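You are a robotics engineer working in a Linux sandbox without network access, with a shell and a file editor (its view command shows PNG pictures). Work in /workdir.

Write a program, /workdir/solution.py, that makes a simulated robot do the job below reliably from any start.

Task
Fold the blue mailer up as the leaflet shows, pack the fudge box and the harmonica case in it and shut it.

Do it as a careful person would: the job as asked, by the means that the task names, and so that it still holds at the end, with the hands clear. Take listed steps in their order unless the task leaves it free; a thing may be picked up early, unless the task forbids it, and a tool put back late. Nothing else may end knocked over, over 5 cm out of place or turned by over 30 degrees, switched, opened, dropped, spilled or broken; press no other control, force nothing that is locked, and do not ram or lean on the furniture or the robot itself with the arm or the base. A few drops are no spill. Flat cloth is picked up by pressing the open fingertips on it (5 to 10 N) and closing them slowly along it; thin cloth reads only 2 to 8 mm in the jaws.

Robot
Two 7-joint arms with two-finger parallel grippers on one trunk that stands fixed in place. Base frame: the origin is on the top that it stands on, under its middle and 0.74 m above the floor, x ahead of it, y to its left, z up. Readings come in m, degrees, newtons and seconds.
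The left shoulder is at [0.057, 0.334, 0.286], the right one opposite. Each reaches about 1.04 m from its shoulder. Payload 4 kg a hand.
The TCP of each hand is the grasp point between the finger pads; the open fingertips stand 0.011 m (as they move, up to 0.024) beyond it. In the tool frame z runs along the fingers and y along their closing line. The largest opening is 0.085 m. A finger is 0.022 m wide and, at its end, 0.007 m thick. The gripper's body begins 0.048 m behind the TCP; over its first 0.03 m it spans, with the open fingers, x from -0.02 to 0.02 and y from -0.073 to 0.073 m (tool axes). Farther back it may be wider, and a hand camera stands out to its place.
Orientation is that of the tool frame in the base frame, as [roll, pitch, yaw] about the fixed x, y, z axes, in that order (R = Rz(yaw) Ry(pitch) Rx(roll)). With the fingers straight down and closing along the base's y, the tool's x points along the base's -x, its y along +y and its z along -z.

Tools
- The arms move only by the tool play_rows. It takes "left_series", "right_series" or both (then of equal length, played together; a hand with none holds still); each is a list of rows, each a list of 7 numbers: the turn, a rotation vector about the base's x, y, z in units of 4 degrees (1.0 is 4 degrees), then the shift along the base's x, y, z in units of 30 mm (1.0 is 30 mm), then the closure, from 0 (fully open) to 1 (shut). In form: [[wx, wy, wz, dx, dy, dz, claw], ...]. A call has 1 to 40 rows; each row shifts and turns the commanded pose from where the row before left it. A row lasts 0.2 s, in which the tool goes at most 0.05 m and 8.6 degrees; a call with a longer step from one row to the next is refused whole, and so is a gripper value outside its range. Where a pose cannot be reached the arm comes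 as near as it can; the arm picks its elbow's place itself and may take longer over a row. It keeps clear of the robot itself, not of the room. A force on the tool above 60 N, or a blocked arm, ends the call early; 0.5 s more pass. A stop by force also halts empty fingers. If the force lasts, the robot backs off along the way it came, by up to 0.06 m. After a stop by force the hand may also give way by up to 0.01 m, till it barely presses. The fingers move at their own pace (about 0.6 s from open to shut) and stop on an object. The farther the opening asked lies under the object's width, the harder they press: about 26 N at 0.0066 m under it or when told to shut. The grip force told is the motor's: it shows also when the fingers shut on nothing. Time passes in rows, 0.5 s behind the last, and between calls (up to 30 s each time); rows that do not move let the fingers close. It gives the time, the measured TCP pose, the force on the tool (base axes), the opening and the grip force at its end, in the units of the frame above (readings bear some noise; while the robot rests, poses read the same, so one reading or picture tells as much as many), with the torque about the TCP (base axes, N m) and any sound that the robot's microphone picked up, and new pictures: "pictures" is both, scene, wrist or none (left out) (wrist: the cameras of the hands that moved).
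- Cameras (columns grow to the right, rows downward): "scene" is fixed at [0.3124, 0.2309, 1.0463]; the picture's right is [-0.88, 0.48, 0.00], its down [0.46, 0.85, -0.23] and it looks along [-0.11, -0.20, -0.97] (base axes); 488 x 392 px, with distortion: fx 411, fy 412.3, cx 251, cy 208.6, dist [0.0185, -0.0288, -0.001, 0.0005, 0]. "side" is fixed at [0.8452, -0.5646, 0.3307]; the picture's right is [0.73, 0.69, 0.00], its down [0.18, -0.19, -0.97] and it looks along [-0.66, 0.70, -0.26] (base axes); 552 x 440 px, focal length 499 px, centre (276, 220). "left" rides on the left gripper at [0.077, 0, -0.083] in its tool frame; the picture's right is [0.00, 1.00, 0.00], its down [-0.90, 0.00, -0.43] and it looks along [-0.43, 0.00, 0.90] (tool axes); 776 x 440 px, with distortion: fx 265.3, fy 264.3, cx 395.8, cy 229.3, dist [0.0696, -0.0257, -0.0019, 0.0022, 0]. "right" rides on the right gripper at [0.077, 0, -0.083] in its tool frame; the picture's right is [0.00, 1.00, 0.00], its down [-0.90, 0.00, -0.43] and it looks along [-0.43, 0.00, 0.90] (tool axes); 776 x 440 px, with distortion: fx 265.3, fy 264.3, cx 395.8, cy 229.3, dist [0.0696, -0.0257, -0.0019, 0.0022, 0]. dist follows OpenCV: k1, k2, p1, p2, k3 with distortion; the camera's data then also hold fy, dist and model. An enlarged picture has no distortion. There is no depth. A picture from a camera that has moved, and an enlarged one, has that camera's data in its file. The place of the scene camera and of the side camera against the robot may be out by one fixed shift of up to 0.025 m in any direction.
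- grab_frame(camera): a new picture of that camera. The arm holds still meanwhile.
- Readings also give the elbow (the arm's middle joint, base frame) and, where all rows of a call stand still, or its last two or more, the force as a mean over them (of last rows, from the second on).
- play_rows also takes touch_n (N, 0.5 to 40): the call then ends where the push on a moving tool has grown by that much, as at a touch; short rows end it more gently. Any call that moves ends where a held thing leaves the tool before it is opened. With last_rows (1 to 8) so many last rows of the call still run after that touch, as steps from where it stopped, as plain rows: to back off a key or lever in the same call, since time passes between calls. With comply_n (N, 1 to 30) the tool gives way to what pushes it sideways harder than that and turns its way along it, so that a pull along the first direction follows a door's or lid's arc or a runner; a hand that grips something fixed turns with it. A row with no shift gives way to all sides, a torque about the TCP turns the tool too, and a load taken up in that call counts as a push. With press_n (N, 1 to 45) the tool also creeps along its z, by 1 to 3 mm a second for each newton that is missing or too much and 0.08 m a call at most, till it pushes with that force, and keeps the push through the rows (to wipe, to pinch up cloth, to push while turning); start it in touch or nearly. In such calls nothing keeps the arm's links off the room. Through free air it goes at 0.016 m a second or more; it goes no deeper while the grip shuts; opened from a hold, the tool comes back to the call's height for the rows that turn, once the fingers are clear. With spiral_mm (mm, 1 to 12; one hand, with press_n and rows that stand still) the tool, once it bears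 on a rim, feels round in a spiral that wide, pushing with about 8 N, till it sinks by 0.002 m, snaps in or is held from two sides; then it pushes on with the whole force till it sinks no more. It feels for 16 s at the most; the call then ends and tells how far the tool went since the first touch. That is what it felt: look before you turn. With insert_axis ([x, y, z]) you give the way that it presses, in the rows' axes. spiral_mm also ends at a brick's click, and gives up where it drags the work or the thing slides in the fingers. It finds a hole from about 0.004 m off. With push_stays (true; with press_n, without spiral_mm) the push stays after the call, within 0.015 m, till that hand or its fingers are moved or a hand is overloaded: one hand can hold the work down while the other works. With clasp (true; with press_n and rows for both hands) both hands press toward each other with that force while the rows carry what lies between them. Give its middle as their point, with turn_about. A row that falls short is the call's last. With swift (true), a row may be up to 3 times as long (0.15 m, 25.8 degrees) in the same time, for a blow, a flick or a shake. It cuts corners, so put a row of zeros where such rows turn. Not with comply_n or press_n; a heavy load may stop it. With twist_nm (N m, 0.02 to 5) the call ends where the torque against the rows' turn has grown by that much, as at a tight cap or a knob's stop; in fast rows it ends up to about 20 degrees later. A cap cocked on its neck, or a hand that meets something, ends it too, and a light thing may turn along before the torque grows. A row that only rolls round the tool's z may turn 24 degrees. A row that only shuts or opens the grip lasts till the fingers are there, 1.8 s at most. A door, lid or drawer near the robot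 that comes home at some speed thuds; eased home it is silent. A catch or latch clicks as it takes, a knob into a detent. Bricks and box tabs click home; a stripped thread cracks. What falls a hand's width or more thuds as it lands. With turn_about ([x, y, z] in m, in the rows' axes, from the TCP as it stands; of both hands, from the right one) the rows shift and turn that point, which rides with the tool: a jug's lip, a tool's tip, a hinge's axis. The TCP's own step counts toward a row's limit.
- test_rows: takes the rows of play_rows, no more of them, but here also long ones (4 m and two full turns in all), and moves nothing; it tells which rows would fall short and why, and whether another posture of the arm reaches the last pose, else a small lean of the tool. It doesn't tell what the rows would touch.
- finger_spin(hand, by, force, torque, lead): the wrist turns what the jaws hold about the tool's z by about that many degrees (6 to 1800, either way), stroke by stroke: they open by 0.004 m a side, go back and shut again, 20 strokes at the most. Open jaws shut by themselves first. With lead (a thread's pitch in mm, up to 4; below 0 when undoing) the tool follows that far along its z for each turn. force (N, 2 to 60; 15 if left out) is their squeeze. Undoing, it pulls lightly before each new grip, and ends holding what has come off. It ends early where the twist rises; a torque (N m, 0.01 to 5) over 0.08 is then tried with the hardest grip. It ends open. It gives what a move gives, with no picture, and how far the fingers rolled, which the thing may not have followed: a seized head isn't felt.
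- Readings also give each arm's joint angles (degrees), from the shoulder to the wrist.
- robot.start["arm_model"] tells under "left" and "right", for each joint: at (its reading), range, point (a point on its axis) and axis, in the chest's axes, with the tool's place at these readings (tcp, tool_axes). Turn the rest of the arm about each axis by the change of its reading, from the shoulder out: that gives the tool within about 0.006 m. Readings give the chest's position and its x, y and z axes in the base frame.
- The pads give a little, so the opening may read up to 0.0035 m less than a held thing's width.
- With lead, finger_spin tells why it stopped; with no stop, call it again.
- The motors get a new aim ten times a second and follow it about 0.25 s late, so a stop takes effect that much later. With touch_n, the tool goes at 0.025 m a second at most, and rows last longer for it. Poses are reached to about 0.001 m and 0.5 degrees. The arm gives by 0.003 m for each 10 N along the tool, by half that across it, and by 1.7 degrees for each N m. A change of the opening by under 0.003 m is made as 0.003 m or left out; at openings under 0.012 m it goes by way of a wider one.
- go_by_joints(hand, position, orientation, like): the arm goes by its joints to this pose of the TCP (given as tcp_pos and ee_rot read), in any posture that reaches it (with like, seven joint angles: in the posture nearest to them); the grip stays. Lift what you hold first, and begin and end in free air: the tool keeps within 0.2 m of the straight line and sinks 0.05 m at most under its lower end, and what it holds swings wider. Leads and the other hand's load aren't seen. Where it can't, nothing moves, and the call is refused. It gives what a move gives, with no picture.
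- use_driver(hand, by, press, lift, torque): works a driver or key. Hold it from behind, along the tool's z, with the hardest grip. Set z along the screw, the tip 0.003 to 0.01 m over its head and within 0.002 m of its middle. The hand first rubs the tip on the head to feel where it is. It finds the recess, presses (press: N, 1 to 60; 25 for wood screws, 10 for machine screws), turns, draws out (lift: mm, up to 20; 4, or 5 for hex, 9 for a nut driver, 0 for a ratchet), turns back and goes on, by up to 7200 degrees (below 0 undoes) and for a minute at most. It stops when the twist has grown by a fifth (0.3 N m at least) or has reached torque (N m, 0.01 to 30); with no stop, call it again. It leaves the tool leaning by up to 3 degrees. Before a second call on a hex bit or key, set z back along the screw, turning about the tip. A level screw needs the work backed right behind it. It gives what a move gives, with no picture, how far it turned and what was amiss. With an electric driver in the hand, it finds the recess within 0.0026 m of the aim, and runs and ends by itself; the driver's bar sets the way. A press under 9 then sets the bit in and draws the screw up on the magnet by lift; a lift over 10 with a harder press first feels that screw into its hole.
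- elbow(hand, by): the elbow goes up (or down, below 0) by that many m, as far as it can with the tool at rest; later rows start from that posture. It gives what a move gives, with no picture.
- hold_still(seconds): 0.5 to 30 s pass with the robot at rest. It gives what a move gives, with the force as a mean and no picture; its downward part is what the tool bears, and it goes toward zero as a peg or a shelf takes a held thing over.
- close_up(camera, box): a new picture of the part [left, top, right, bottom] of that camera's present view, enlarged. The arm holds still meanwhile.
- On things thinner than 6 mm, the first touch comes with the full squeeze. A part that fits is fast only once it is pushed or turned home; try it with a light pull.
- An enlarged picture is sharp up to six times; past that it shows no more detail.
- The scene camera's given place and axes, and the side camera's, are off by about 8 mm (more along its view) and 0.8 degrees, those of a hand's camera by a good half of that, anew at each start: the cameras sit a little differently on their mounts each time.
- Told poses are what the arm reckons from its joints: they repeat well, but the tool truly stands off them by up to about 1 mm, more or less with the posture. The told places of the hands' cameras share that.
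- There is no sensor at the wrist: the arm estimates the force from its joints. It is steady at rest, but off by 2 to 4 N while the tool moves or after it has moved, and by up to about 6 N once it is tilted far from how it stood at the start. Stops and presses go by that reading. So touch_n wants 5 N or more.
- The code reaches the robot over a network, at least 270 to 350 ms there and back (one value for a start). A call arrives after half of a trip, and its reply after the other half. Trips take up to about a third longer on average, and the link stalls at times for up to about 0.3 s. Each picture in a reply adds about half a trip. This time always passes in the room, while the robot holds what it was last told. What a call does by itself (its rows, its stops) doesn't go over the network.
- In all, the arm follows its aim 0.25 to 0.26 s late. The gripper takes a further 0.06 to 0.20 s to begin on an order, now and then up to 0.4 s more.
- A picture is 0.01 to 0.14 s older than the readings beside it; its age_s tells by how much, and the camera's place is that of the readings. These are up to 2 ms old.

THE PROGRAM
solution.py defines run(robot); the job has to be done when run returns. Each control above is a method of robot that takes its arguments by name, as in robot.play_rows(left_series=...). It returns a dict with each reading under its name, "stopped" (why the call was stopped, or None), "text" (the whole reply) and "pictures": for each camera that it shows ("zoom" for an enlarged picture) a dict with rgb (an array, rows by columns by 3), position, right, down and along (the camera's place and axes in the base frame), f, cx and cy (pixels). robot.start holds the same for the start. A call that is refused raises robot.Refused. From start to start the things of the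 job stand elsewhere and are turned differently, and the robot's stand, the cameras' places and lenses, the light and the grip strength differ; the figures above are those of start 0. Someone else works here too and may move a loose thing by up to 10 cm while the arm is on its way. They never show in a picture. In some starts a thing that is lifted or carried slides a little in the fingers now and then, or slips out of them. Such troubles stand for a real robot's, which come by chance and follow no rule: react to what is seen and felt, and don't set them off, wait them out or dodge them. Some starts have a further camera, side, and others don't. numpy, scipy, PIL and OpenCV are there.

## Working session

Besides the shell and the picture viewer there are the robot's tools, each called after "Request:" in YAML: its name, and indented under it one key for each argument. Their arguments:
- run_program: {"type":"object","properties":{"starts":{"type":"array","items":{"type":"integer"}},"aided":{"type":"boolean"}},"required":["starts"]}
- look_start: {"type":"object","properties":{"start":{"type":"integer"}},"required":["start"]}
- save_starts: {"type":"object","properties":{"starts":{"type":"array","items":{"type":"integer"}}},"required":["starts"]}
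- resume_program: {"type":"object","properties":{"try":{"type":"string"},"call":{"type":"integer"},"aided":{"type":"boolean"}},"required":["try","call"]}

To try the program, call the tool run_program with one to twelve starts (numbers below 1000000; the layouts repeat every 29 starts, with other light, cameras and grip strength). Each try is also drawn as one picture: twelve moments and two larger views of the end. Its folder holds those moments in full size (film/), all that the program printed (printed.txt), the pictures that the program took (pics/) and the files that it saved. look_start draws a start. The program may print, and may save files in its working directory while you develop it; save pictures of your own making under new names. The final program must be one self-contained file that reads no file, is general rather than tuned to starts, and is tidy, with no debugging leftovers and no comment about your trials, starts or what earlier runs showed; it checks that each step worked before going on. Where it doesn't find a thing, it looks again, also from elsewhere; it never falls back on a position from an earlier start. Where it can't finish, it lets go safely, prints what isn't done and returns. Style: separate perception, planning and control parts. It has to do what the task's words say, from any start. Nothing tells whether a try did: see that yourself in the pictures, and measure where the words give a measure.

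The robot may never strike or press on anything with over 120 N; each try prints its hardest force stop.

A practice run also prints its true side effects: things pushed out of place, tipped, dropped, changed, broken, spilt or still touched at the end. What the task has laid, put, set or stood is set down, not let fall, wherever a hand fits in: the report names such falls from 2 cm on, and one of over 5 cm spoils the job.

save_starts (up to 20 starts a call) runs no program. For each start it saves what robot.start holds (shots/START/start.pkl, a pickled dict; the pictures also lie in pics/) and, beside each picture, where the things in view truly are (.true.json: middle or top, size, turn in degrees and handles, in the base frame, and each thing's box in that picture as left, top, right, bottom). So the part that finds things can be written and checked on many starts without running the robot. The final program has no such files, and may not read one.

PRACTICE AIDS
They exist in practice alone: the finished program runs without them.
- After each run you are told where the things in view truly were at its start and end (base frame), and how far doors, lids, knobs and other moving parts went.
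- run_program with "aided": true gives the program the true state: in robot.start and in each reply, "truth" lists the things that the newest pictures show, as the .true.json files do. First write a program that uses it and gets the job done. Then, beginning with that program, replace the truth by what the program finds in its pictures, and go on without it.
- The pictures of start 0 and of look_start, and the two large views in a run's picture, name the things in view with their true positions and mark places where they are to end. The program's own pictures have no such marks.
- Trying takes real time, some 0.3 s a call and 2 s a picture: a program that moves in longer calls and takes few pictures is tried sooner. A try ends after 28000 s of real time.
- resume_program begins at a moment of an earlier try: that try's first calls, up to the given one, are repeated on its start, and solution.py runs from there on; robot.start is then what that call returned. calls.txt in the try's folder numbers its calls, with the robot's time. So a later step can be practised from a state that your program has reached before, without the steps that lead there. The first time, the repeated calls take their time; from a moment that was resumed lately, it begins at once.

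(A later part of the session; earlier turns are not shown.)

Request:
run_program:
  starts: [411,412,413,414,415,416,417,418,419,420,421,456]

```text
start 411: the program ran to its end; ended at 765 s after 236 calls; force stops 0; side effects: none; picture: runs/081_start411/film.png
truly, at the start (base frame, m): blue mailer middle [0.211, -0.019, 0.002], turned 114.0 degrees; fudge box middle [0.257, -0.307, 0.011], turned 29.0 degrees; blue mailer inside top [0.208, -0.02, 0.003], turned 114.0 degrees; harmonica case middle [0.288, 0.268, 0.011], turned 4.0 degrees; blue mailer left inner wall middle [0.289, -0.194, 0.002], turned to 0.0 degrees (shut 90.0, open 0.0); blue mailer left wall top middle [0.275, -0.162, 0.002], turned to 0.0 degrees (shut 90.0, open 0.0); blue mailer right front ear middle [0.245, 0.115, 0.002], turned to -0.0 degrees (shut 90.0, open 0.0); blue mailer front wall middle [0.29, 0.016, 0.002], turned to 0.0 degrees (shut 90.0, open 0.0); blue mailer left front ear middle [0.333, -0.084, 0.002], turned to -0.0 degrees (shut 90.0, open 0.0); blue mailer left outer wall middle [0.26, -0.129, 0.002], turned to -0.0 degrees (shut 90.0, open 0.0); blue mailer right outer wall middle [0.162, 0.092, 0.002], turned to -0.0 degrees (shut 90.0, open 0.0); blue mailer right wall top middle [0.148, 0.125, 0.002], turned to 0.0 degrees (shut 90.0, open 0.0); blue mailer left back ear middle [0.177, -0.153, 0.002], turned to 0.0 degrees (shut 90.0, open 0.0); blue mailer right inner wall middle [0.134, 0.157, 0.002], turned to 0.0 degrees (shut 90.0, open 0.0)
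truly, at the end (base frame, m): blue mailer middle [0.266, 0.004, 0.002], turned 89.0 degrees; fudge box middle [0.269, 0.003, 0.014], turned 88.0 degrees; blue mailer inside top [0.262, 0.004, 0.003], turned 89.0 degrees; harmonica case middle [0.265, 0.004, 0.035], turned -91.0 degrees; blue mailer left wall top middle [0.264, -0.082, 0.067], turned to 85.9 degrees (shut 90.0, open 0.0); blue mailer right wall top middle [0.267, 0.089, 0.066], turned to 91.8 degrees (shut 90.0, open 0.0); blue mailer left front ear middle [0.295, -0.082, 0.033], turned to 89.5 degrees (shut 90.0, open 0.0); blue mailer right front ear middle [0.298, 0.088, 0.033], turned to 89.5 degrees (shut 90.0, open 0.0); blue mailer left outer wall middle [0.264, -0.085, 0.034], turned to 89.6 degrees (shut 90.0, open 0.0); blue mailer right outer wall middle [0.267, 0.092, 0.034], turned to 89.6 degrees (shut 90.0, open 0.0); blue mailer left lid wing middle [0.263, -0.069, 0.041], turned to 100.0 degrees (shut 90.0, open 0.0); blue mailer left inner wall middle [0.264, -0.078, 0.035], turned to 93.4 degrees (shut 90.0, open 0.0); blue mailer right lid wing middle [0.266, 0.076, 0.041], turned to 100.0 degrees (shut 90.0, open 0.0); blue mailer right inner wall middle [0.267, 0.085, 0.034], turned to 87.5 degrees (shut 90.0, open 0.0); blue mailer left back ear middle [0.235, -0.081, 0.032], turned to 89.5 degrees (shut 90.0, open 0.0); blue mailer right back ear middle [0.238, 0.089, 0.032], turned to 89.5 degrees (shut 90.0, open 0.0)
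truly, parts that move: blue mailer left inner wall turns from 90 (shut) to 0 (open) degrees: 0 at the start, 0 to 138.8 on the way, 93.4 at the end; blue mailer left wall top turns from 90 (shut) to 0 (open) degrees: 0 at the start, -0.5 to 89.9 on the way, 85.9 at the end; blue mailer right front ear turns from 90 (shut) to 0 (open) degrees: -0 at the start, -19.9 to 125.7 on the way, 89.5 at the end; blue mailer front wall turns from 90 (shut) to 0 (open) degrees: 0 at the start, -6.9 to 144.3 on the way, 89.3 at the end; blue mailer left front ear turns from 90 (shut) to 0 (open) degrees: -0 at the start, -19.9 to 120.2 on the way, 89.5 at the end; blue mailer left outer wall turns from 90 (shut) to 0 (open) degrees: -0 at the start, -0.1 to 90.4 on the way, 89.6 at the end; blue mailer right outer wall turns from 90 (shut) to 0 (open) degrees: -0 at the start, -0.1 to 90.4 on the way, 89.6 at the end; blue mailer right wall top turns from 90 (shut) to 0 (open) degrees: 0 at the start, 0 to 94.9 on the way, 91.8 at the end
Trouble in packing the harmonica case: stopped in row 6 (left hand): the held thing left the tool

start 412: the program ran to its end; ended at 630 s after 179 calls; force stops 1, the hardest at 64 N; side effects: none; picture: runs/081_start412/film.png
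truly, at the start (base frame, m): blue mailer middle [0.166, 0.154, 0.002], turned 88.0 degrees; fudge box middle [0.069, -0.172, 0.011], turned -34.0 degrees; blue mailer inside top [0.162, 0.154, 0.003], turned 88.0 degrees; harmonica case middle [0.257, 0.479, 0.011], turned 123.0 degrees; blue mailer left front ear middle [0.247, 0.042, 0.002], turned to -0.0 degrees (shut 90.0, open 0.0); blue mailer front wall middle [0.252, 0.151, 0.002], turned to 0.0 degrees (shut 90.0, open 0.0); blue mailer left outer wall middle [0.162, 0.033, 0.002], turned to -0.0 degrees (shut 90.0, open 0.0); blue mailer left wall top middle [0.161, -0.003, 0.002], turned to 0.0 degrees (shut 90.0, open 0.0); blue mailer right front ear middle [0.255, 0.26, 0.002], turned to -0.0 degrees (shut 90.0, open 0.0); blue mailer left inner wall middle [0.16, -0.038, 0.002], turned to 0.0 degrees (shut 90.0, open 0.0); blue mailer right outer wall middle [0.17, 0.275, 0.002], turned to -0.0 degrees (shut 90.0, open 0.0); blue mailer left back ear middle [0.077, 0.048, 0.002], turned to 0.0 degrees (shut 90.0, open 0.0); blue mailer back wall middle [0.079, 0.157, 0.002], turned to -0.0 degrees (shut 90.0, open 0.0); blue mailer right wall top middle [0.171, 0.311, 0.002], turned to 0.0 degrees (shut 90.0, open 0.0); blue mailer right inner wall middle [0.173, 0.346, 0.002], turned to 0.0 degrees (shut 90.0, open 0.0); blue mailer right back ear middle [0.085, 0.266, 0.002], turned to 0.0 degrees (shut 90.0, open 0.0)
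truly, at the end (base frame, m): blue mailer middle [0.271, -0.035, 0.002], turned 89.0 degrees; fudge box middle [0.265, -0.321, 0.011], turned 4.0 degrees; blue mailer inside top [0.267, -0.035, 0.003], turned 89.0 degrees; harmonica case middle [0.257, 0.479, 0.011], turned 123.0 degrees; blue mailer tuck flap middle [0.176, -0.034, 0.196], turned to 0.9 degrees (shut 90.0, open 0.0); blue mailer left lid wing middle [0.192, -0.136, 0.116], turned to -0.6 degrees (shut 90.0, open 0.0); blue mailer right lid wing middle [0.193, 0.066, 0.116], turned to -1.0 degrees (shut 90.0, open 0.0); blue mailer lid middle [0.193, -0.035, 0.116], turned to -0.2 degrees (shut 90.0, open 0.0); blue mailer left front ear middle [0.312, -0.129, 0.038], turned to 70.7 degrees (shut 90.0, open 0.0); blue mailer left back ear middle [0.233, -0.121, 0.037], turned to 88.1 degrees (shut 90.0, open 0.0); blue mailer right inner wall middle [0.273, 0.145, 0.027], turned to 48.9 degrees (shut 90.0, open 0.0); blue mailer right front ear middle [0.313, 0.052, 0.038], turned to 83.2 degrees (shut 90.0, open 0.0); blue mailer right back ear middle [0.235, 0.049, 0.037], turned to 91.0 degrees (shut 90.0, open 0.0); blue mailer back wall middle [0.21, -0.035, 0.034], turned to 78.2 degrees (shut 90.0, open 0.0); blue mailer front wall middle [0.335, -0.036, 0.032], turned to 71.9 degrees (shut 90.0, open 0.0); blue mailer right wall top middle [0.273, 0.122, 0.002], turned to 1.2 degrees (shut 90.0, open 0.0)
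truly, parts that move: blue mailer left front ear turns from 90 (shut) to 0 (open) degrees: -0 at the start, -21.9 to 119.4 on the way, 70.7 at the end; blue mailer front wall turns from 90 (shut) to 0 (open) degrees: 0 at the start, -7.1 to 145.1 on the way, 71.9 at the end; blue mailer left outer wall turns from 90 (shut) to 0 (open) degrees: -0 at the start, -0.4 to 1 on the way, 0.1 at the end; blue mailer left wall top turns from 90 (shut) to 0 (open) degrees: 0 at the start, -0.5 to 0.7 on the way, 0.2 at the end; blue mailer right front ear turns from 90 (shut) to 0 (open) degrees: -0 at the start, -21.9 to 121.5 on the way, 83.2 at the end; blue mailer left inner wall turns from 90 (shut) to 0 (open) degrees: 0 at the start, 0 to 0.5 on the way, 0.3 at the end; blue mailer right outer wall turns from 90 (shut) to 0 (open) degrees: -0 at the start, -0.1 to 11 on the way, 1.4 at the end; blue mailer left back ear turns from 90 (shut) to 0 (open) degrees: 0 at the start, -14.4 to 132.6 on the way, 88.1 at the end
Trouble in rolling in the left side wall: the mailer has slipped in the hold
Trouble in rolling in the left side wall: the mailer has slipped in the hold
Trouble in rolling in the left side wall: stopped in row 40 (left hand): the force on the tool passed its limit at 64 N (the readings are from after the stop)
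Trouble in rolling in the left side wall: the inner wall is not between the fingers
Not done: rolling in the left side wall, rolling in the right side wall, turning in the left lid wing, turning in the right lid wing, creasing the tuck, packing the fudge box, packing the harmonica case, shutting the lid, pushing the box back from the table's edge.

start 413: the program ran to its end; ended at 681 s after 193 calls; force stops 0; side effects: none; picture: runs/081_start413/film.png
truly, at the start (base frame, m): blue mailer middle [0.237, 0.097, 0.002], turned 119.0 degrees; fudge box middle [0.227, -0.32, 0.011], turned 112.0 degrees; blue mailer inside top [0.233, 0.095, 0.003], turned 119.0 degrees; harmonica case middle [0.208, 0.441, 0.011], turned -16.0 degrees; blue mailer left wall top middle [0.314, -0.04, 0.002], turned to 0.0 degrees (shut 90.0, open 0.0); blue mailer left inner wall middle [0.331, -0.071, 0.002], turned to 0.0 degrees (shut 90.0, open 0.0); blue mailer left front ear middle [0.364, 0.044, 0.002], turned to -0.0 degrees (shut 90.0, open 0.0); blue mailer left outer wall middle [0.296, -0.009, 0.002], turned to -0.0 degrees (shut 90.0, open 0.0); blue mailer left back ear middle [0.216, -0.04, 0.002], turned to 0.0 degrees (shut 90.0, open 0.0); blue mailer front wall middle [0.312, 0.139, 0.002], turned to 0.0 degrees (shut 90.0, open 0.0); blue mailer right front ear middle [0.258, 0.233, 0.002], turned to -0.0 degrees (shut 90.0, open 0.0); blue mailer back wall middle [0.161, 0.054, 0.002], turned to -0.0 degrees (shut 90.0, open 0.0); blue mailer left lid wing middle [0.137, -0.075, 0.002], turned to 0.0 degrees (shut 90.0, open 0.0); blue mailer lid middle [0.087, 0.013, 0.002], turned to -0.0 degrees (shut 90.0, open 0.0); blue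 mailer right outer wall middle [0.178, 0.202, 0.002], turned to -0.0 degrees (shut 90.0, open 0.0)
truly, at the end (base frame, m): blue mailer middle [0.262, 0.007, 0.002], turned 89.0 degrees; fudge box middle [0.267, 0.008, 0.014], turned -91.0 degrees; blue mailer inside top [0.258, 0.007, 0.003], turned 89.0 degrees; harmonica case middle [0.262, 0.008, 0.035], turned -91.0 degrees; blue mailer left wall top middle [0.26, -0.078, 0.067], turned to 90.7 degrees (shut 90.0, open 0.0); blue mailer right wall top middle [0.265, 0.093, 0.066], turned to 92.0 degrees (shut 90.0, open 0.0); blue mailer left front ear middle [0.291, -0.079, 0.033], turned to 89.5 degrees (shut 90.0, open 0.0); blue mailer right front ear middle [0.295, 0.092, 0.033], turned to 89.5 degrees (shut 90.0, open 0.0); blue mailer right outer wall middle [0.265, 0.096, 0.034], turned to 89.6 degrees (shut 90.0, open 0.0); blue mailer left outer wall middle [0.26, -0.081, 0.034], turned to 89.6 degrees (shut 90.0, open 0.0); blue mailer left lid wing middle [0.259, -0.066, 0.041], turned to 99.8 degrees (shut 90.0, open 0.0); blue mailer right lid wing middle [0.263, 0.08, 0.041], turned to 99.8 degrees (shut 90.0, open 0.0); blue mailer left inner wall middle [0.26, -0.074, 0.035], turned to 88.7 degrees (shut 90.0, open 0.0); blue mailer right inner wall middle [0.265, 0.089, 0.034], turned to 87.4 degrees (shut 90.0, open 0.0); blue mailer right back ear middle [0.235, 0.093, 0.032], turned to 89.5 degrees (shut 90.0, open 0.0); blue mailer left back ear middle [0.231, -0.077, 0.032], turned to 89.5 degrees (shut 90.0, open 0.0)
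truly, parts that move: blue mailer left wall top turns from 90 (shut) to 0 (open) degrees: 0 at the start, -0.5 to 94.1 on the way, 90.7 at the end; blue mailer left inner wall turns from 90 (shut) to 0 (open) degrees: 0 at the start, 0 to 138.8 on the way, 88.7 at the end; blue mailer left front ear turns from 90 (shut) to 0 (open) degrees: -0 at the start, -16 to 121.6 on the way, 89.5 at the end; blue mailer left outer wall turns from 90 (shut) to 0 (open) degrees: -0 at the start, -0.2 to 90.4 on the way, 89.6 at the end; blue mailer left back ear turns from 90 (shut) to 0 (open) degrees: 0 at the start, -16.5 to 132.4 on the way, 89.5 at the end; blue mailer front wall turns from 90 (shut) to 0 (open) degrees: 0 at the start, -6.6 to 142.9 on the way, 89.3 at the end; blue mailer right front ear turns from 90 (shut) to 0 (open) degrees: -0 at the start, -16 to 116.3 on the way, 89.5 at the end; blue mailer back wall turns from 90 (shut) to 0 (open) degrees: -0 at the start, -0.1 to 143.9 on the way, 91.1 at the end

start 414: the program ran to its end; ended at 771 s after 219 calls; force stops 0; side effects: none; picture: runs/081_start414/film.png
truly, at the start (base frame, m): blue mailer middle [0.26, 0.055, 0.002], turned 119.0 degrees; fudge box middle [0.211, -0.35, 0.011], turned -89.0 degrees; blue mailer inside top [0.257, 0.053, 0.003], turned 119.0 degrees; harmonica case middle [0.283, 0.412, 0.011], turned 75.0 degrees; blue mailer left inner wall middle [0.354, -0.112, 0.002], turned to 0.0 degrees (shut 90.0, open 0.0); blue mailer left wall top middle [0.337, -0.082, 0.002], turned to 0.0 degrees (shut 90.0, open 0.0); blue mailer left front ear middle [0.388, 0.002, 0.002], turned to -0.0 degrees (shut 90.0, open 0.0); blue mailer left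 outer wall middle [0.319, -0.05, 0.002], turned to -0.0 degrees (shut 90.0, open 0.0); blue mailer right front ear middle [0.281, 0.192, 0.002], turned to -0.0 degrees (shut 90.0, open 0.0); blue mailer left back ear middle [0.239, -0.081, 0.002], turned to 0.0 degrees (shut 90.0, open 0.0); blue mailer front wall middle [0.335, 0.097, 0.002], turned to 0.0 degrees (shut 90.0, open 0.0); blue mailer left lid wing middle [0.16, -0.117, 0.002], turned to 0.0 degrees (shut 90.0, open 0.0); blue mailer back wall middle [0.185, 0.013, 0.002], turned to -0.0 degrees (shut 90.0, open 0.0); blue mailer right outer wall middle [0.201, 0.161, 0.002], turned to -0.0 degrees (shut 90.0, open 0.0); blue mailer right wall top middle [0.183, 0.192, 0.002], turned to 0.0 degrees (shut 90.0, open 0.0); blue mailer right inner wall middle [0.166, 0.223, 0.002], turned to 0.0 degrees (shut 90.0, open 0.0)
truly, at the end (base frame, m): blue mailer middle [0.262, 0.004, 0.002], turned 89.0 degrees; fudge box middle [0.266, 0.005, 0.014], turned 88.0 degrees; blue mailer inside top [0.258, 0.004, 0.003], turned 89.0 degrees; harmonica case middle [0.261, 0.002, 0.035], turned -91.0 degrees; blue mailer left wall top middle [0.261, -0.081, 0.067], turned to 89.5 degrees (shut 90.0, open 0.0); blue mailer right wall top middle [0.264, 0.089, 0.066], turned to 91.7 degrees (shut 90.0, open 0.0); blue mailer left front ear middle [0.291, -0.081, 0.033], turned to 89.5 degrees (shut 90.0, open 0.0); blue mailer right front ear middle [0.295, 0.089, 0.033], turned to 89.5 degrees (shut 90.0, open 0.0); blue mailer left outer wall middle [0.261, -0.084, 0.034], turned to 89.6 degrees (shut 90.0, open 0.0); blue mailer right outer wall middle [0.264, 0.093, 0.034], turned to 89.6 degrees (shut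 90.0, open 0.0); blue mailer left lid wing middle [0.26, -0.069, 0.041], turned to 99.9 degrees (shut 90.0, open 0.0); blue mailer left inner wall middle [0.261, -0.077, 0.035], turned to 89.9 degrees (shut 90.0, open 0.0); blue mailer right lid wing middle [0.263, 0.077, 0.041], turned to 99.9 degrees (shut 90.0, open 0.0); blue mailer right inner wall middle [0.264, 0.086, 0.034], turned to 87.7 degrees (shut 90.0, open 0.0); blue mailer left back ear middle [0.231, -0.08, 0.032], turned to 89.5 degrees (shut 90.0, open 0.0); blue mailer right back ear middle [0.235, 0.09, 0.032], turned to 89.5 degrees (shut 90.0, open 0.0)
truly, parts that move: blue mailer left inner wall turns from 90 (shut) to 0 (open) degrees: 0 at the start, 0 to 138.2 on the way, 89.9 at the end; blue mailer left wall top turns from 90 (shut) to 0 (open) degrees: 0 at the start, -0.4 to 92.7 on the way, 89.5 at the end; blue mailer left front ear turns from 90 (shut) to 0 (open) degrees: -0 at the start, -17.9 to 120.2 on the way, 89.5 at the end; blue mailer left outer wall turns from 90 (shut) to 0 (open) degrees: -0 at the start, -0.2 to 90.5 on the way, 89.6 at the end; blue mailer right front ear turns from 90 (shut) to 0 (open) degrees: -0 at the start, -17.9 to 122.5 on the way, 89.5 at the end; blue mailer left back ear turns from 90 (shut) to 0 (open) degrees: 0 at the start, -17 to 134.1 on the way, 89.5 at the end; blue mailer front wall turns from 90 (shut) to 0 (open) degrees: 0 at the start, -6.6 to 143.5 on the way, 89.2 at the end; blue mailer left lid wing turns from 90 (shut) to 0 (open) degrees: 0 at the start, -0.1 to 172 on the way, 99.9 at the end

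start 415: the program ran to its end; ended at 700 s after 201 calls; force stops 0; side effects: none; picture: runs/081_start415/film.png
truly, at the start (base frame, m): blue mailer middle [0.223, 0.097, 0.002], turned 97.0 degrees; fudge box middle [0.072, -0.207, 0.011], turned -32.0 degrees; blue mailer inside top [0.219, 0.097, 0.003], turned 97.0 degrees; harmonica case middle [0.255, 0.404, 0.011], turned 96.0 degrees; blue mailer left front ear middle [0.321, -0.001, 0.002], turned to -0.0 degrees (shut 90.0, open 0.0); blue mailer front wall middle [0.309, 0.107, 0.002], turned to 0.0 degrees (shut 90.0, open 0.0); blue mailer left outer wall middle [0.237, -0.023, 0.002], turned to -0.0 degrees (shut 90.0, open 0.0); blue mailer left wall top middle [0.242, -0.059, 0.002], turned to 0.0 degrees (shut 90.0, open 0.0); blue mailer right front ear middle [0.295, 0.215, 0.002], turned to -0.0 degrees (shut 90.0, open 0.0); blue mailer left inner wall middle [0.246, -0.094, 0.002], turned to 0.0 degrees (shut 90.0, open 0.0); blue mailer right outer wall middle [0.21, 0.217, 0.002], turned to -0.0 degrees (shut 90.0, open 0.0); blue mailer left back ear middle [0.151, -0.021, 0.002], turned to 0.0 degrees (shut 90.0, open 0.0); blue mailer back wall middle [0.137, 0.087, 0.002], turned to -0.0 degrees (shut 90.0, open 0.0); blue mailer right inner wall middle [0.201, 0.288, 0.002], turned to 0.0 degrees (shut 90.0, open 0.0); blue mailer right wall top middle [0.205, 0.253, 0.002], turned to 0.0 degrees (shut 90.0, open 0.0); blue mailer right back ear middle [0.126, 0.195, 0.002], turned to 0.0 degrees (shut 90.0, open 0.0)
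truly, at the end (base frame, m): blue mailer middle [0.264, 0.007, 0.002], turned 90.0 degrees; fudge box middle [0.268, 0.007, 0.014], turned 91.0 degrees; blue mailer inside top [0.26, 0.007, 0.003], turned 90.0 degrees; harmonica case middle [0.263, 0.006, 0.035], turned -89.0 degrees; blue mailer left wall top middle [0.264, -0.078, 0.066], turned to 91.4 degrees (shut 90.0, open 0.0); blue mailer right wall top middle [0.263, 0.092, 0.066], turned to 92.0 degrees (shut 90.0, open 0.0); blue mailer left front ear middle [0.295, -0.078, 0.033], turned to 89.5 degrees (shut 90.0, open 0.0); blue mailer right front ear middle [0.294, 0.093, 0.033], turned to 89.5 degrees (shut 90.0, open 0.0); blue mailer left outer wall middle [0.264, -0.081, 0.034], turned to 89.6 degrees (shut 90.0, open 0.0); blue mailer right outer wall middle [0.263, 0.096, 0.034], turned to 89.6 degrees (shut 90.0, open 0.0); blue mailer left lid wing middle [0.263, -0.066, 0.041], turned to 99.8 degrees (shut 90.0, open 0.0); blue mailer right lid wing middle [0.262, 0.08, 0.041], turned to 99.8 degrees (shut 90.0, open 0.0); blue mailer left inner wall middle [0.264, -0.074, 0.034], turned to 88.0 degrees (shut 90.0, open 0.0); blue mailer right inner wall middle [0.263, 0.089, 0.034], turned to 87.4 degrees (shut 90.0, open 0.0); blue mailer right back ear middle [0.234, 0.092, 0.032], turned to 89.5 degrees (shut 90.0, open 0.0); blue mailer left back ear middle [0.235, -0.078, 0.032], turned to 89.5 degrees (shut 90.0, open 0.0)
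truly, parts that move: blue mailer left front ear turns from 90 (shut) to 0 (open) degrees: -0 at the start, -16.2 to 121.9 on the way, 89.5 at the end; blue mailer front wall turns from 90 (shut) to 0 (open) degrees: 0 at the start, -7.4 to 143 on the way, 89.2 at the end; blue mailer left outer wall turns from 90 (shut) to 0 (open) degrees: -0 at the start, -0.2 to 90.5 on the way, 89.6 at the end; blue mailer left wall top turns from 90 (shut) to 0 (open) degrees: 0 at the start, -0.4 to 94.4 on the way, 91.4 at the end; blue mailer right front ear turns from 90 (shut) to 0 (open) degrees: -0 at the start, -16.2 to 120.7 on the way, 89.5 at the end; blue mailer left inner wall turns from 90 (shut) to 0 (open) degrees: 0 at the start, 0 to 138.7 on the way, 88 at the end; blue mailer right outer wall turns from 90 (shut) to 0 (open) degrees: -0 at the start, -0.1 to 90.4 on the way, 89.6 at the end; blue mailer left back ear turns from 90 (shut) to 0 (open) degrees: 0 at the start, -17.7 to 134.9 on the way, 89.5 at the end

start 416: the program ran to its end; ended at 771 s after 222 calls; force stops 0; side effects: none; picture: runs/081_start416/film.png
truly, at the start (base frame, m): blue mailer middle [0.257, 0.104, 0.002], turned 83.0 degrees; fudge box middle [0.096, -0.209, 0.011], turned 55.0 degrees; blue mailer inside top [0.253, 0.104, 0.003], turned 83.0 degrees; harmonica case middle [0.18, 0.355, 0.011], turned 180.0 degrees; blue mailer left front ear middle [0.328, -0.015, 0.002], turned to -0.0 degrees (shut 90.0, open 0.0); blue mailer front wall middle [0.342, 0.093, 0.002], turned to 0.0 degrees (shut 90.0, open 0.0); blue mailer left outer wall middle [0.242, -0.016, 0.002], turned to -0.0 degrees (shut 90.0, open 0.0); blue mailer left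 wall top middle [0.237, -0.052, 0.002], turned to 0.0 degrees (shut 90.0, open 0.0); blue mailer left inner wall middle [0.233, -0.087, 0.002], turned to 0.0 degrees (shut 90.0, open 0.0); blue mailer right front ear middle [0.355, 0.201, 0.002], turned to -0.0 degrees (shut 90.0, open 0.0); blue mailer left back ear middle [0.159, 0.006, 0.002], turned to 0.0 degrees (shut 90.0, open 0.0); blue mailer right outer wall middle [0.272, 0.224, 0.002], turned to -0.0 degrees (shut 90.0, open 0.0); blue mailer back wall middle [0.171, 0.114, 0.002], turned to -0.0 degrees (shut 90.0, open 0.0); blue mailer right inner wall middle [0.281, 0.294, 0.002], turned to 0.0 degrees (shut 90.0, open 0.0); blue mailer right wall top middle [0.276, 0.259, 0.002], turned to 0.0 degrees (shut 90.0, open 0.0); blue mailer right back ear middle [0.186, 0.222, 0.002], turned to 0.0 degrees (shut 90.0, open 0.0)
truly, at the end (base frame, m): blue mailer middle [0.258, 0.009, 0.002], turned 89.0 degrees; fudge box middle [0.262, 0.009, 0.014], turned 89.0 degrees; blue mailer inside top [0.254, 0.009, 0.003], turned 89.0 degrees; harmonica case middle [0.258, 0.009, 0.035], turned 88.0 degrees; blue mailer left wall top middle [0.255, -0.077, 0.067], turned to 89.9 degrees (shut 90.0, open 0.0); blue mailer right wall top middle [0.26, 0.094, 0.066], turned to 91.8 degrees (shut 90.0, open 0.0); blue mailer left front ear middle [0.286, -0.077, 0.033], turned to 89.5 degrees (shut 90.0, open 0.0); blue mailer right front ear middle [0.29, 0.093, 0.033], turned to 89.5 degrees (shut 90.0, open 0.0); blue mailer left outer wall middle [0.255, -0.08, 0.034], turned to 89.6 degrees (shut 90.0, open 0.0); blue mailer right outer wall middle [0.26, 0.097, 0.034], turned to 89.6 degrees (shut 90.0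, open 0.0); blue mailer left lid wing middle [0.254, -0.064, 0.041], turned to 100.0 degrees (shut 90.0, open 0.0); blue mailer left inner wall middle [0.255, -0.073, 0.035], turned to 89.4 degrees (shut 90.0, open 0.0); blue mailer right lid wing middle [0.258, 0.082, 0.041], turned to 99.9 degrees (shut 90.0, open 0.0); blue mailer right inner wall middle [0.26, 0.09, 0.034], turned to 87.6 degrees (shut 90.0, open 0.0); blue mailer left back ear middle [0.226, -0.076, 0.032], turned to 89.5 degrees (shut 90.0, open 0.0); blue mailer right back ear middle [0.23, 0.094, 0.032], turned to 89.5 degrees (shut 90.0, open 0.0)
truly, parts that move: blue mailer left front ear turns from 90 (shut) to 0 (open) degrees: -0 at the start, -17.3 to 120.4 on the way, 89.5 at the end; blue mailer front wall turns from 90 (shut) to 0 (open) degrees: 0 at the start, -6.3 to 143.2 on the way, 89.2 at the end; blue mailer left outer wall turns from 90 (shut) to 0 (open) degrees: -0 at the start, -0.1 to 90.4 on the way, 89.6 at the end; blue mailer left wall top turns from 90 (shut) to 0 (open) degrees: 0 at the start, -0.4 to 93 on the way, 89.9 at the end; blue mailer left inner wall turns from 90 (shut) to 0 (open) degrees: 0 at the start, 0 to 138.8 on the way, 89.4 at the end; blue mailer right front ear turns from 90 (shut) to 0 (open) degrees: -0 at the start, -17.3 to 123.1 on the way, 89.5 at the end; blue mailer left back ear turns from 90 (shut) to 0 (open) degrees: 0 at the start, -16.1 to 133.7 on the way, 89.5 at the end; blue mailer right outer wall turns from 90 (shut) to 0 (open) degrees: -0 at the start, -0.1 to 90.4 on the way, 89.6 at the end

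start 417: the program ran to its end; ended at 749 s after 213 calls; force stops 0; side effects: none; picture: runs/081_start417/film.png
truly, at the start (base frame, m): blue mailer middle [0.164, 0.186, 0.002], turned 82.0 degrees; fudge box middle [0.012, -0.136, 0.011], turned 157.0 degrees; blue mailer inside top [0.16, 0.187, 0.003], turned 82.0 degrees; harmonica case middle [0.202, 0.479, 0.011], turned -42.0 degrees; blue mailer left front ear middle [0.233, 0.067, 0.002], turned to -0.0 degrees (shut 90.0, open 0.0); blue mailer front wall middle [0.249, 0.174, 0.002], turned to 0.0 degrees (shut 90.0, open 0.0); blue mailer left outer wall middle [0.147, 0.066, 0.002], turned to -0.0 degrees (shut 90.0, open 0.0); blue mailer left wall top middle [0.143, 0.031, 0.002], turned to 0.0 degrees (shut 90.0, open 0.0); blue mailer left inner wall middle [0.138, -0.004, 0.002], turned to 0.0 degrees (shut 90.0, open 0.0); blue mailer right front ear middle [0.263, 0.282, 0.002], turned to -0.0 degrees (shut 90.0, open 0.0); blue mailer left back ear middle [0.065, 0.09, 0.002], turned to 0.0 degrees (shut 90.0, open 0.0); blue mailer right inner wall middle [0.19, 0.376, 0.002], turned to 0.0 degrees (shut 90.0, open 0.0); blue mailer right outer wall middle [0.18, 0.306, 0.002], turned to -0.0 degrees (shut 90.0, open 0.0); blue mailer back wall middle [0.078, 0.198, 0.002], turned to -0.0 degrees (shut 90.0, open 0.0); blue mailer right wall top middle [0.185, 0.342, 0.002], turned to 0.0 degrees (shut 90.0, open 0.0)
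truly, at the end (base frame, m): blue mailer middle [0.262, 0.004, 0.002], turned 89.0 degrees; fudge box middle [0.266, 0.003, 0.014], turned -90.0 degrees; blue mailer inside top [0.258, 0.004, 0.003], turned 89.0 degrees; harmonica case middle [0.262, 0.005, 0.035], turned -90.0 degrees; blue mailer left wall top middle [0.261, -0.081, 0.066], turned to 91.4 degrees (shut 90.0, open 0.0); blue mailer right wall top middle [0.263, 0.089, 0.066], turned to 91.8 degrees (shut 90.0, open 0.0); blue mailer left front ear middle [0.292, -0.082, 0.033], turned to 89.5 degrees (shut 90.0, open 0.0); blue mailer right front ear middle [0.293, 0.089, 0.033], turned to 89.5 degrees (shut 90.0, open 0.0); blue mailer left outer wall middle [0.261, -0.085, 0.034], turned to 89.6 degrees (shut 90.0, open 0.0); blue mailer right outer wall middle [0.263, 0.092, 0.034], turned to 89.6 degrees (shut 90.0, open 0.0); blue mailer left lid wing middle [0.26, -0.069, 0.041], turned to 99.9 degrees (shut 90.0, open 0.0); blue mailer left inner wall middle [0.261, -0.078, 0.034], turned to 88.0 degrees (shut 90.0, open 0.0); blue mailer right lid wing middle [0.261, 0.077, 0.041], turned to 99.8 degrees (shut 90.0, open 0.0); blue mailer right inner wall middle [0.263, 0.085, 0.034], turned to 87.6 degrees (shut 90.0, open 0.0); blue mailer left back ear middle [0.232, -0.081, 0.032], turned to 89.5 degrees (shut 90.0, open 0.0); blue mailer right back ear middle [0.233, 0.089, 0.032], turned to 89.5 degrees (shut 90.0, open 0.0)
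truly, parts that move: blue mailer left front ear turns from 90 (shut) to 0 (open) degrees: -0 at the start, -17 to 120.6 on the way, 89.5 at the end; blue mailer front wall turns from 90 (shut) to 0 (open) degrees: 0 at the start, -6.9 to 143.1 on the way, 89.3 at the end; blue mailer left outer wall turns from 90 (shut) to 0 (open) degrees: -0 at the start, -0.1 to 90.5 on the way, 89.6 at the end; blue mailer left wall top turns from 90 (shut) to 0 (open) degrees: 0 at the start, -0.5 to 94.7 on the way, 91.4 at the end; blue mailer left inner wall turns from 90 (shut) to 0 (open) degrees: 0 at the start, -0.1 to 139.2 on the way, 88 at the end; blue mailer right front ear turns from 90 (shut) to 0 (open) degrees: -0 at the start, -17 to 121.8 on the way, 89.5 at the end; blue mailer left back ear turns from 90 (shut) to 0 (open) degrees: 0 at the start, -17.6 to 132 on the way, 89.5 at the end; blue mailer right inner wall turns from 90 (shut) to 0 (open) degrees: 0 at the start, 0 to 139 on the way, 87.6 at the end

start 418: the program ran to its end; ended at 758 s after 227 calls; force stops 0; side effects: none; picture: runs/081_start418/film.png
truly, at the start (base frame, m): blue mailer middle [0.217, -0.021, 0.002], turned 88.0 degrees; fudge box middle [0.185, -0.354, 0.011], turned 39.0 degrees; blue mailer inside top [0.213, -0.021, 0.003], turned 88.0 degrees; harmonica case middle [0.286, 0.326, 0.011], turned 147.0 degrees; blue mailer right front ear middle [0.305, 0.085, 0.002], turned to -0.0 degrees (shut 90.0, open 0.0); blue mailer front wall middle [0.303, -0.023, 0.002], turned to 0.0 degrees (shut 90.0, open 0.0); blue mailer right wall top middle [0.222, 0.136, 0.002], turned to 0.0 degrees (shut 90.0, open 0.0); blue mailer right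 inner wall middle [0.223, 0.171, 0.002], turned to 0.0 degrees (shut 90.0, open 0.0); blue mailer right outer wall middle [0.221, 0.1, 0.002], turned to -0.0 degrees (shut 90.0, open 0.0); blue mailer left front ear middle [0.299, -0.132, 0.002], turned to -0.0 degrees (shut 90.0, open 0.0); blue mailer left inner wall middle [0.212, -0.213, 0.002], turned to 0.0 degrees (shut 90.0, open 0.0); blue mailer left wall top middle [0.213, -0.178, 0.002], turned to 0.0 degrees (shut 90.0, open 0.0); blue mailer left outer wall middle [0.214, -0.142, 0.002], turned to -0.0 degrees (shut 90.0, open 0.0); blue mailer right back ear middle [0.135, 0.09, 0.002], turned to 0.0 degrees (shut 90.0, open 0.0)
truly, at the end (base frame, m): blue mailer middle [0.269, 0.008, 0.002], turned 89.0 degrees; fudge box middle [0.272, 0.009, 0.014], turned 90.0 degrees; blue mailer inside top [0.265, 0.008, 0.003], turned 89.0 degrees; harmonica case middle [0.27, 0.011, 0.035], turned 89.0 degrees; blue mailer left wall top middle [0.268, -0.077, 0.067], turned to 89.3 degrees (shut 90.0, open 0.0); blue mailer right wall top middle [0.27, 0.093, 0.066], turned to 91.6 degrees (shut 90.0, open 0.0); blue mailer left front ear middle [0.298, -0.078, 0.033], turned to 89.5 degrees (shut 90.0, open 0.0); blue mailer right front ear middle [0.3, 0.093, 0.033], turned to 89.5 degrees (shut 90.0, open 0.0); blue mailer left outer wall middle [0.268, -0.081, 0.034], turned to 89.6 degrees (shut 90.0, open 0.0); blue mailer right outer wall middle [0.27, 0.096, 0.034], turned to 89.6 degrees (shut 90.0, open 0.0); blue mailer left lid wing middle [0.267, -0.065, 0.041], turned to 99.9 degrees (shut 90.0, open 0.0); blue mailer left inner wall middle [0.268, -0.074, 0.035], turned to 90.1 degrees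 (shut 90.0, open 0.0); blue mailer right lid wing middle [0.268, 0.081, 0.041], turned to 99.8 degrees (shut 90.0, open 0.0); blue mailer right inner wall middle [0.27, 0.089, 0.034], turned to 87.7 degrees (shut 90.0, open 0.0); blue mailer left back ear middle [0.238, -0.077, 0.032], turned to 89.5 degrees (shut 90.0, open 0.0); blue mailer right back ear middle [0.24, 0.093, 0.032], turned to 89.5 degrees (shut 90.0, open 0.0)
truly, parts that move: blue mailer right front ear turns from 90 (shut) to 0 (open) degrees: -0 at the start, -14.1 to 118.5 on the way, 89.5 at the end; blue mailer front wall turns from 90 (shut) to 0 (open) degrees: 0 at the start, -7.2 to 142.2 on the way, 89.3 at the end; blue mailer right wall top turns from 90 (shut) to 0 (open) degrees: 0 at the start, 0 to 94.8 on the way, 91.6 at the end; blue mailer right inner wall turns from 90 (shut) to 0 (open) degrees: 0 at the start, 0 to 138 on the way, 87.7 at the end; blue mailer right outer wall turns from 90 (shut) to 0 (open) degrees: -0 at the start, -0.1 to 90.4 on the way, 89.6 at the end; blue mailer left front ear turns from 90 (shut) to 0 (open) degrees: -0 at the start, -14.1 to 121.8 on the way, 89.5 at the end; blue mailer left inner wall turns from 90 (shut) to 0 (open) degrees: 0 at the start, 0 to 139.2 on the way, 90.1 at the end; blue mailer left wall top turns from 90 (shut) to 0 (open) degrees: 0 at the start, -0.5 to 92.7 on the way, 89.3 at the end
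Trouble in packing the fudge box: the fingers met the fudge box

start 419: the program ran to its end; ended at 769 s after 225 calls; force stops 0; side effects: none; picture: runs/081_start419/film.png
truly, at the start (base frame, m): blue mailer middle [0.177, 0.138, 0.002], turned 81.0 degrees; fudge box middle [0.066, -0.151, 0.011], turned -65.0 degrees; blue mailer inside top [0.173, 0.138, 0.003], turned 81.0 degrees; harmonica case middle [0.21, 0.475, 0.011], turned 119.0 degrees; blue mailer front wall middle [0.262, 0.124, 0.002], turned to 0.0 degrees (shut 90.0, open 0.0); blue mailer left front ear middle [0.244, 0.017, 0.002], turned to -0.0 degrees (shut 90.0, open 0.0); blue mailer right front ear middle [0.278, 0.232, 0.002], turned to -0.0 degrees (shut 90.0, open 0.0); blue mailer left outer wall middle [0.158, 0.018, 0.002], turned to -0.0 degrees (shut 90.0, open 0.0); blue mailer left wall top middle [0.153, -0.017, 0.002], turned to 0.0 degrees (shut 90.0, open 0.0); blue mailer left inner wall middle [0.147, -0.052, 0.002], turned to 0.0 degrees (shut 90.0, open 0.0); blue mailer right outer wall middle [0.196, 0.257, 0.002], turned to -0.0 degrees (shut 90.0, open 0.0); blue mailer right inner wall middle [0.207, 0.328, 0.002], turned to 0.0 degrees (shut 90.0, open 0.0); blue mailer right wall top middle [0.201, 0.293, 0.002], turned to 0.0 degrees (shut 90.0, open 0.0); blue mailer back wall middle [0.091, 0.151, 0.002], turned to -0.0 degrees (shut 90.0, open 0.0); blue mailer left back ear middle [0.076, 0.043, 0.002], turned to 0.0 degrees (shut 90.0, open 0.0)
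truly, at the end (base frame, m): blue mailer middle [0.263, 0.009, 0.002], turned 91.0 degrees; fudge box middle [0.267, 0.005, 0.014], turned 91.0 degrees; blue mailer inside top [0.259, 0.008, 0.003], turned 91.0 degrees; harmonica case middle [0.266, 0.011, 0.035], turned -89.0 degrees; blue mailer left wall top middle [0.265, -0.077, 0.067], turned to 85.7 degrees (shut 90.0, open 0.0); blue mailer right wall top middle [0.262, 0.094, 0.067], turned to 88.9 degrees (shut 90.0, open 0.0); blue mailer left front ear middle [0.296, -0.076, 0.033], turned to 89.5 degrees (shut 90.0, open 0.0); blue mailer right front ear middle [0.292, 0.094, 0.033], turned to 89.5 degrees (shut 90.0, open 0.0); blue mailer left outer wall middle [0.265, -0.08, 0.034], turned to 89.6 degrees (shut 90.0, open 0.0); blue mailer right outer wall middle [0.261, 0.097, 0.034], turned to 89.6 degrees (shut 90.0, open 0.0); blue mailer left inner wall middle [0.265, -0.073, 0.035], turned to 93.6 degrees (shut 90.0, open 0.0); blue mailer left lid wing middle [0.263, -0.064, 0.041], turned to 100.0 degrees (shut 90.0, open 0.0); blue mailer right lid wing middle [0.261, 0.081, 0.041], turned to 99.9 degrees (shut 90.0, open 0.0); blue mailer right inner wall middle [0.262, 0.09, 0.035], turned to 90.5 degrees (shut 90.0, open 0.0); blue mailer left back ear middle [0.236, -0.077, 0.032], turned to 89.5 degrees (shut 90.0, open 0.0); blue mailer right back ear middle [0.232, 0.093, 0.032], turned to 89.5 degrees (shut 90.0, open 0.0)
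truly, parts that move: blue mailer front wall turns from 90 (shut) to 0 (open) degrees: 0 at the start, -6.4 to 143.6 on the way, 89.2 at the end; blue mailer left front ear turns from 90 (shut) to 0 (open) degrees: -0 at the start, -18.2 to 122.2 on the way, 89.5 at the end; blue mailer right front ear turns from 90 (shut) to 0 (open) degrees: -0 at the start, -18.2 to 123.4 on the way, 89.5 at the end; blue mailer left outer wall turns from 90 (shut) to 0 (open) degrees: -0 at the start, -0.1 to 90.5 on the way, 89.6 at the end; blue mailer left wall top turns from 90 (shut) to 0 (open) degrees: 0 at the start, -0.5 to 89.2 on the way, 85.7 at the end; blue mailer left inner wall turns from 90 (shut) to 0 (open) degrees: 0 at the start, 0 to 138.7 on the way, 93.6 at the end; blue mailer right outer wall turns from 90 (shut) to 0 (open) degrees: -0 at the start, -0.1 to 90.5 on the way, 89.6 at the end; blue mailer right inner wall turns from 90 (shut) to 0 (open) degrees: 0 at the start, 0 to 138.7 on the way, 90.5 at the end

start 420: the program ran to its end; ended at 798 s after 256 calls; force stops 0; side effects: fudge box was let fall 4 cm into its place; harmonica case was let fall 2 cm into its place; picture: runs/081_start420/film.png
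truly, at the start (base frame, m): blue mailer middle [0.26, -0.041, 0.002], turned 75.0 degrees; fudge box middle [0.268, -0.342, 0.011], turned -63.0 degrees; blue mailer inside top [0.256, -0.04, 0.003], turned 75.0 degrees; harmonica case middle [0.229, 0.325, 0.011], turned 113.0 degrees; blue mailer right inner wall middle [0.31, 0.145, 0.002], turned to 0.0 degrees (shut 90.0, open 0.0); blue mailer left front ear middle [0.314, -0.168, 0.002], turned to -0.0 degrees (shut 90.0, open 0.0); blue mailer right front ear middle [0.371, 0.042, 0.002], turned to -0.0 degrees (shut 90.0, open 0.0); blue mailer right wall top middle [0.301, 0.111, 0.002], turned to 0.0 degrees (shut 90.0, open 0.0); blue mailer front wall middle [0.343, -0.063, 0.002], turned to 0.0 degrees (shut 90.0, open 0.0); blue mailer right outer wall middle [0.292, 0.076, 0.002], turned to -0.0 degrees (shut 90.0, open 0.0); blue mailer left outer wall middle [0.229, -0.158, 0.002], turned to -0.0 degrees (shut 90.0, open 0.0); blue mailer right back ear middle [0.206, 0.086, 0.002], turned to 0.0 degrees (shut 90.0, open 0.0); blue mailer left wall top middle [0.22, -0.192, 0.002], turned to 0.0 degrees (shut 90.0, open 0.0); blue mailer left inner wall middle [0.211, -0.226, 0.002], turned to 0.0 degrees (shut 90.0, open 0.0); blue mailer back wall middle [0.176, -0.018, 0.002], turned to -0.0 degrees (shut 90.0, open 0.0); blue mailer right lid wing middle [0.121, 0.101, 0.002], turned to 0.0 degrees (shut 90.0, open 0.0)
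truly, at the end (base frame, m): blue mailer middle [0.258, -0.008, 0.002], turned 93.0 degrees; fudge box middle [0.291, -0.038, 0.056], turned 132.0 degrees; blue mailer inside top [0.254, -0.008, 0.003], turned 93.0 degrees; harmonica case middle [0.223, 0.008, 0.014], turned 93.0 degrees; blue mailer tuck flap middle [0.3, -0.005, 0.16], turned to -3.9 degrees (shut 90.0, open 0.0); blue mailer left lid wing middle [0.262, -0.077, 0.086], turned to 109.1 degrees (shut 90.0, open 0.0); blue mailer right lid wing middle [0.255, 0.065, 0.086], turned to 99.7 degrees (shut 90.0, open 0.0); blue mailer lid middle [0.243, -0.008, 0.103], turned to 45.9 degrees (shut 90.0, open 0.0); blue mailer left wall top middle [0.263, -0.093, 0.067], turned to 81.8 degrees (shut 90.0, open 0.0); blue mailer right wall top middle [0.254, 0.078, 0.067], turned to 80.0 degrees (shut 90.0, open 0.0); blue mailer left inner wall middle [0.262, -0.089, 0.036], turned to 97.5 degrees (shut 90.0, open 0.0); blue mailer left outer wall middle [0.263, -0.096, 0.034], turned to 89.6 degrees (shut 90.0, open 0.0); blue mailer left front ear middle [0.293, -0.091, 0.033], turned to 89.5 degrees (shut 90.0, open 0.0); blue mailer left back ear middle [0.233, -0.094, 0.032], turned to 89.5 degrees (shut 90.0, open 0.0); blue mailer right inner wall middle [0.254, 0.074, 0.036], turned to 99.3 degrees (shut 90.0, open 0.0); blue mailer right outer wall middle [0.254, 0.081, 0.034], turned to 89.7 degrees (shut 90.0, open 0.0)
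truly, parts that move: blue mailer right inner wall turns from 90 (shut) to 0 (open) degrees: 0 at the start, 0 to 139.4 on the way, 99.3 at the end; blue mailer left front ear turns from 90 (shut) to 0 (open) degrees: -0 at the start, -14.8 to 122.1 on the way, 89.5 at the end; blue mailer right front ear turns from 90 (shut) to 0 (open) degrees: -0 at the start, -14.8 to 119.2 on the way, 89.5 at the end; blue mailer right wall top turns from 90 (shut) to 0 (open) degrees: 0 at the start, 0 to 94.8 on the way, 80 at the end; blue mailer front wall turns from 90 (shut) to 0 (open) degrees: 0 at the start, -6.4 to 142.6 on the way, 88.6 at the end; blue mailer right outer wall turns from 90 (shut) to 0 (open) degrees: -0 at the start, -0.1 to 90.4 on the way, 89.7 at the end; blue mailer left outer wall turns from 90 (shut) to 0 (open) degrees: -0 at the start, -0 to 90.5 on the way, 89.6 at the end; blue mailer right back ear turns from 90 (shut) to 0 (open) degrees: 0 at the start, -15.6 to 130.3 on the way, 89.5 at the end
Trouble in packing the fudge box: stopped in row 16 (right hand): the held thing left the tool
Trouble in shutting the lid: the lid has not stayed shut
Trouble in shutting the lid: the lid has not stayed shut
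Trouble in shutting the lid: the mailer is not where it was
Trouble in shutting the lid: the mailer is not where it was
Not done: shutting the lid, pushing the box back from the table's edge.

start 421: the program ran to its end; ended at 744 s after 207 calls; force stops 0; side effects: none; picture: runs/081_start421/film.png
truly, at the start (base frame, m): blue mailer middle [0.167, -0.112, 0.002], turned 81.0 degrees; fudge box middle [0.181, -0.385, 0.011], turned -15.0 degrees; blue mailer inside top [0.163, -0.111, 0.003], turned 81.0 degrees; harmonica case middle [0.008, 0.172, 0.011], turned 94.0 degrees; blue mailer right front ear middle [0.268, -0.017, 0.002], turned to -0.0 degrees (shut 90.0, open 0.0); blue mailer front wall middle [0.252, -0.125, 0.002], turned to 0.0 degrees (shut 90.0, open 0.0); peg middle [0.226, -0.69, 0.008], turned 178.0 degrees; blue mailer right outer wall middle [0.186, 0.008, 0.002], turned to -0.0 degrees (shut 90.0, open 0.0); blue mailer right wall top middle [0.192, 0.043, 0.002], turned to 0.0 degrees (shut 90.0, open 0.0); peg middle [0.231, -0.75, 0.008], turned -175.0 degrees; blue mailer left front ear middle [0.234, -0.232, 0.002], turned to -0.0 degrees (shut 90.0, open 0.0); blue mailer right inner wall middle [0.197, 0.078, 0.002], turned to 0.0 degrees (shut 90.0, open 0.0); blue mailer right back ear middle [0.1, 0.009, 0.002], turned to 0.0 degrees (shut 90.0, open 0.0); blue mailer left outer wall middle [0.148, -0.231, 0.002], turned to -0.0 degrees (shut 90.0, open 0.0); peg middle [0.226, -0.82, 0.008], turned 168.0 degrees; blue mailer back wall middle [0.082, -0.098, 0.002], turned to -0.0 degrees (shut 90.0, open 0.0)
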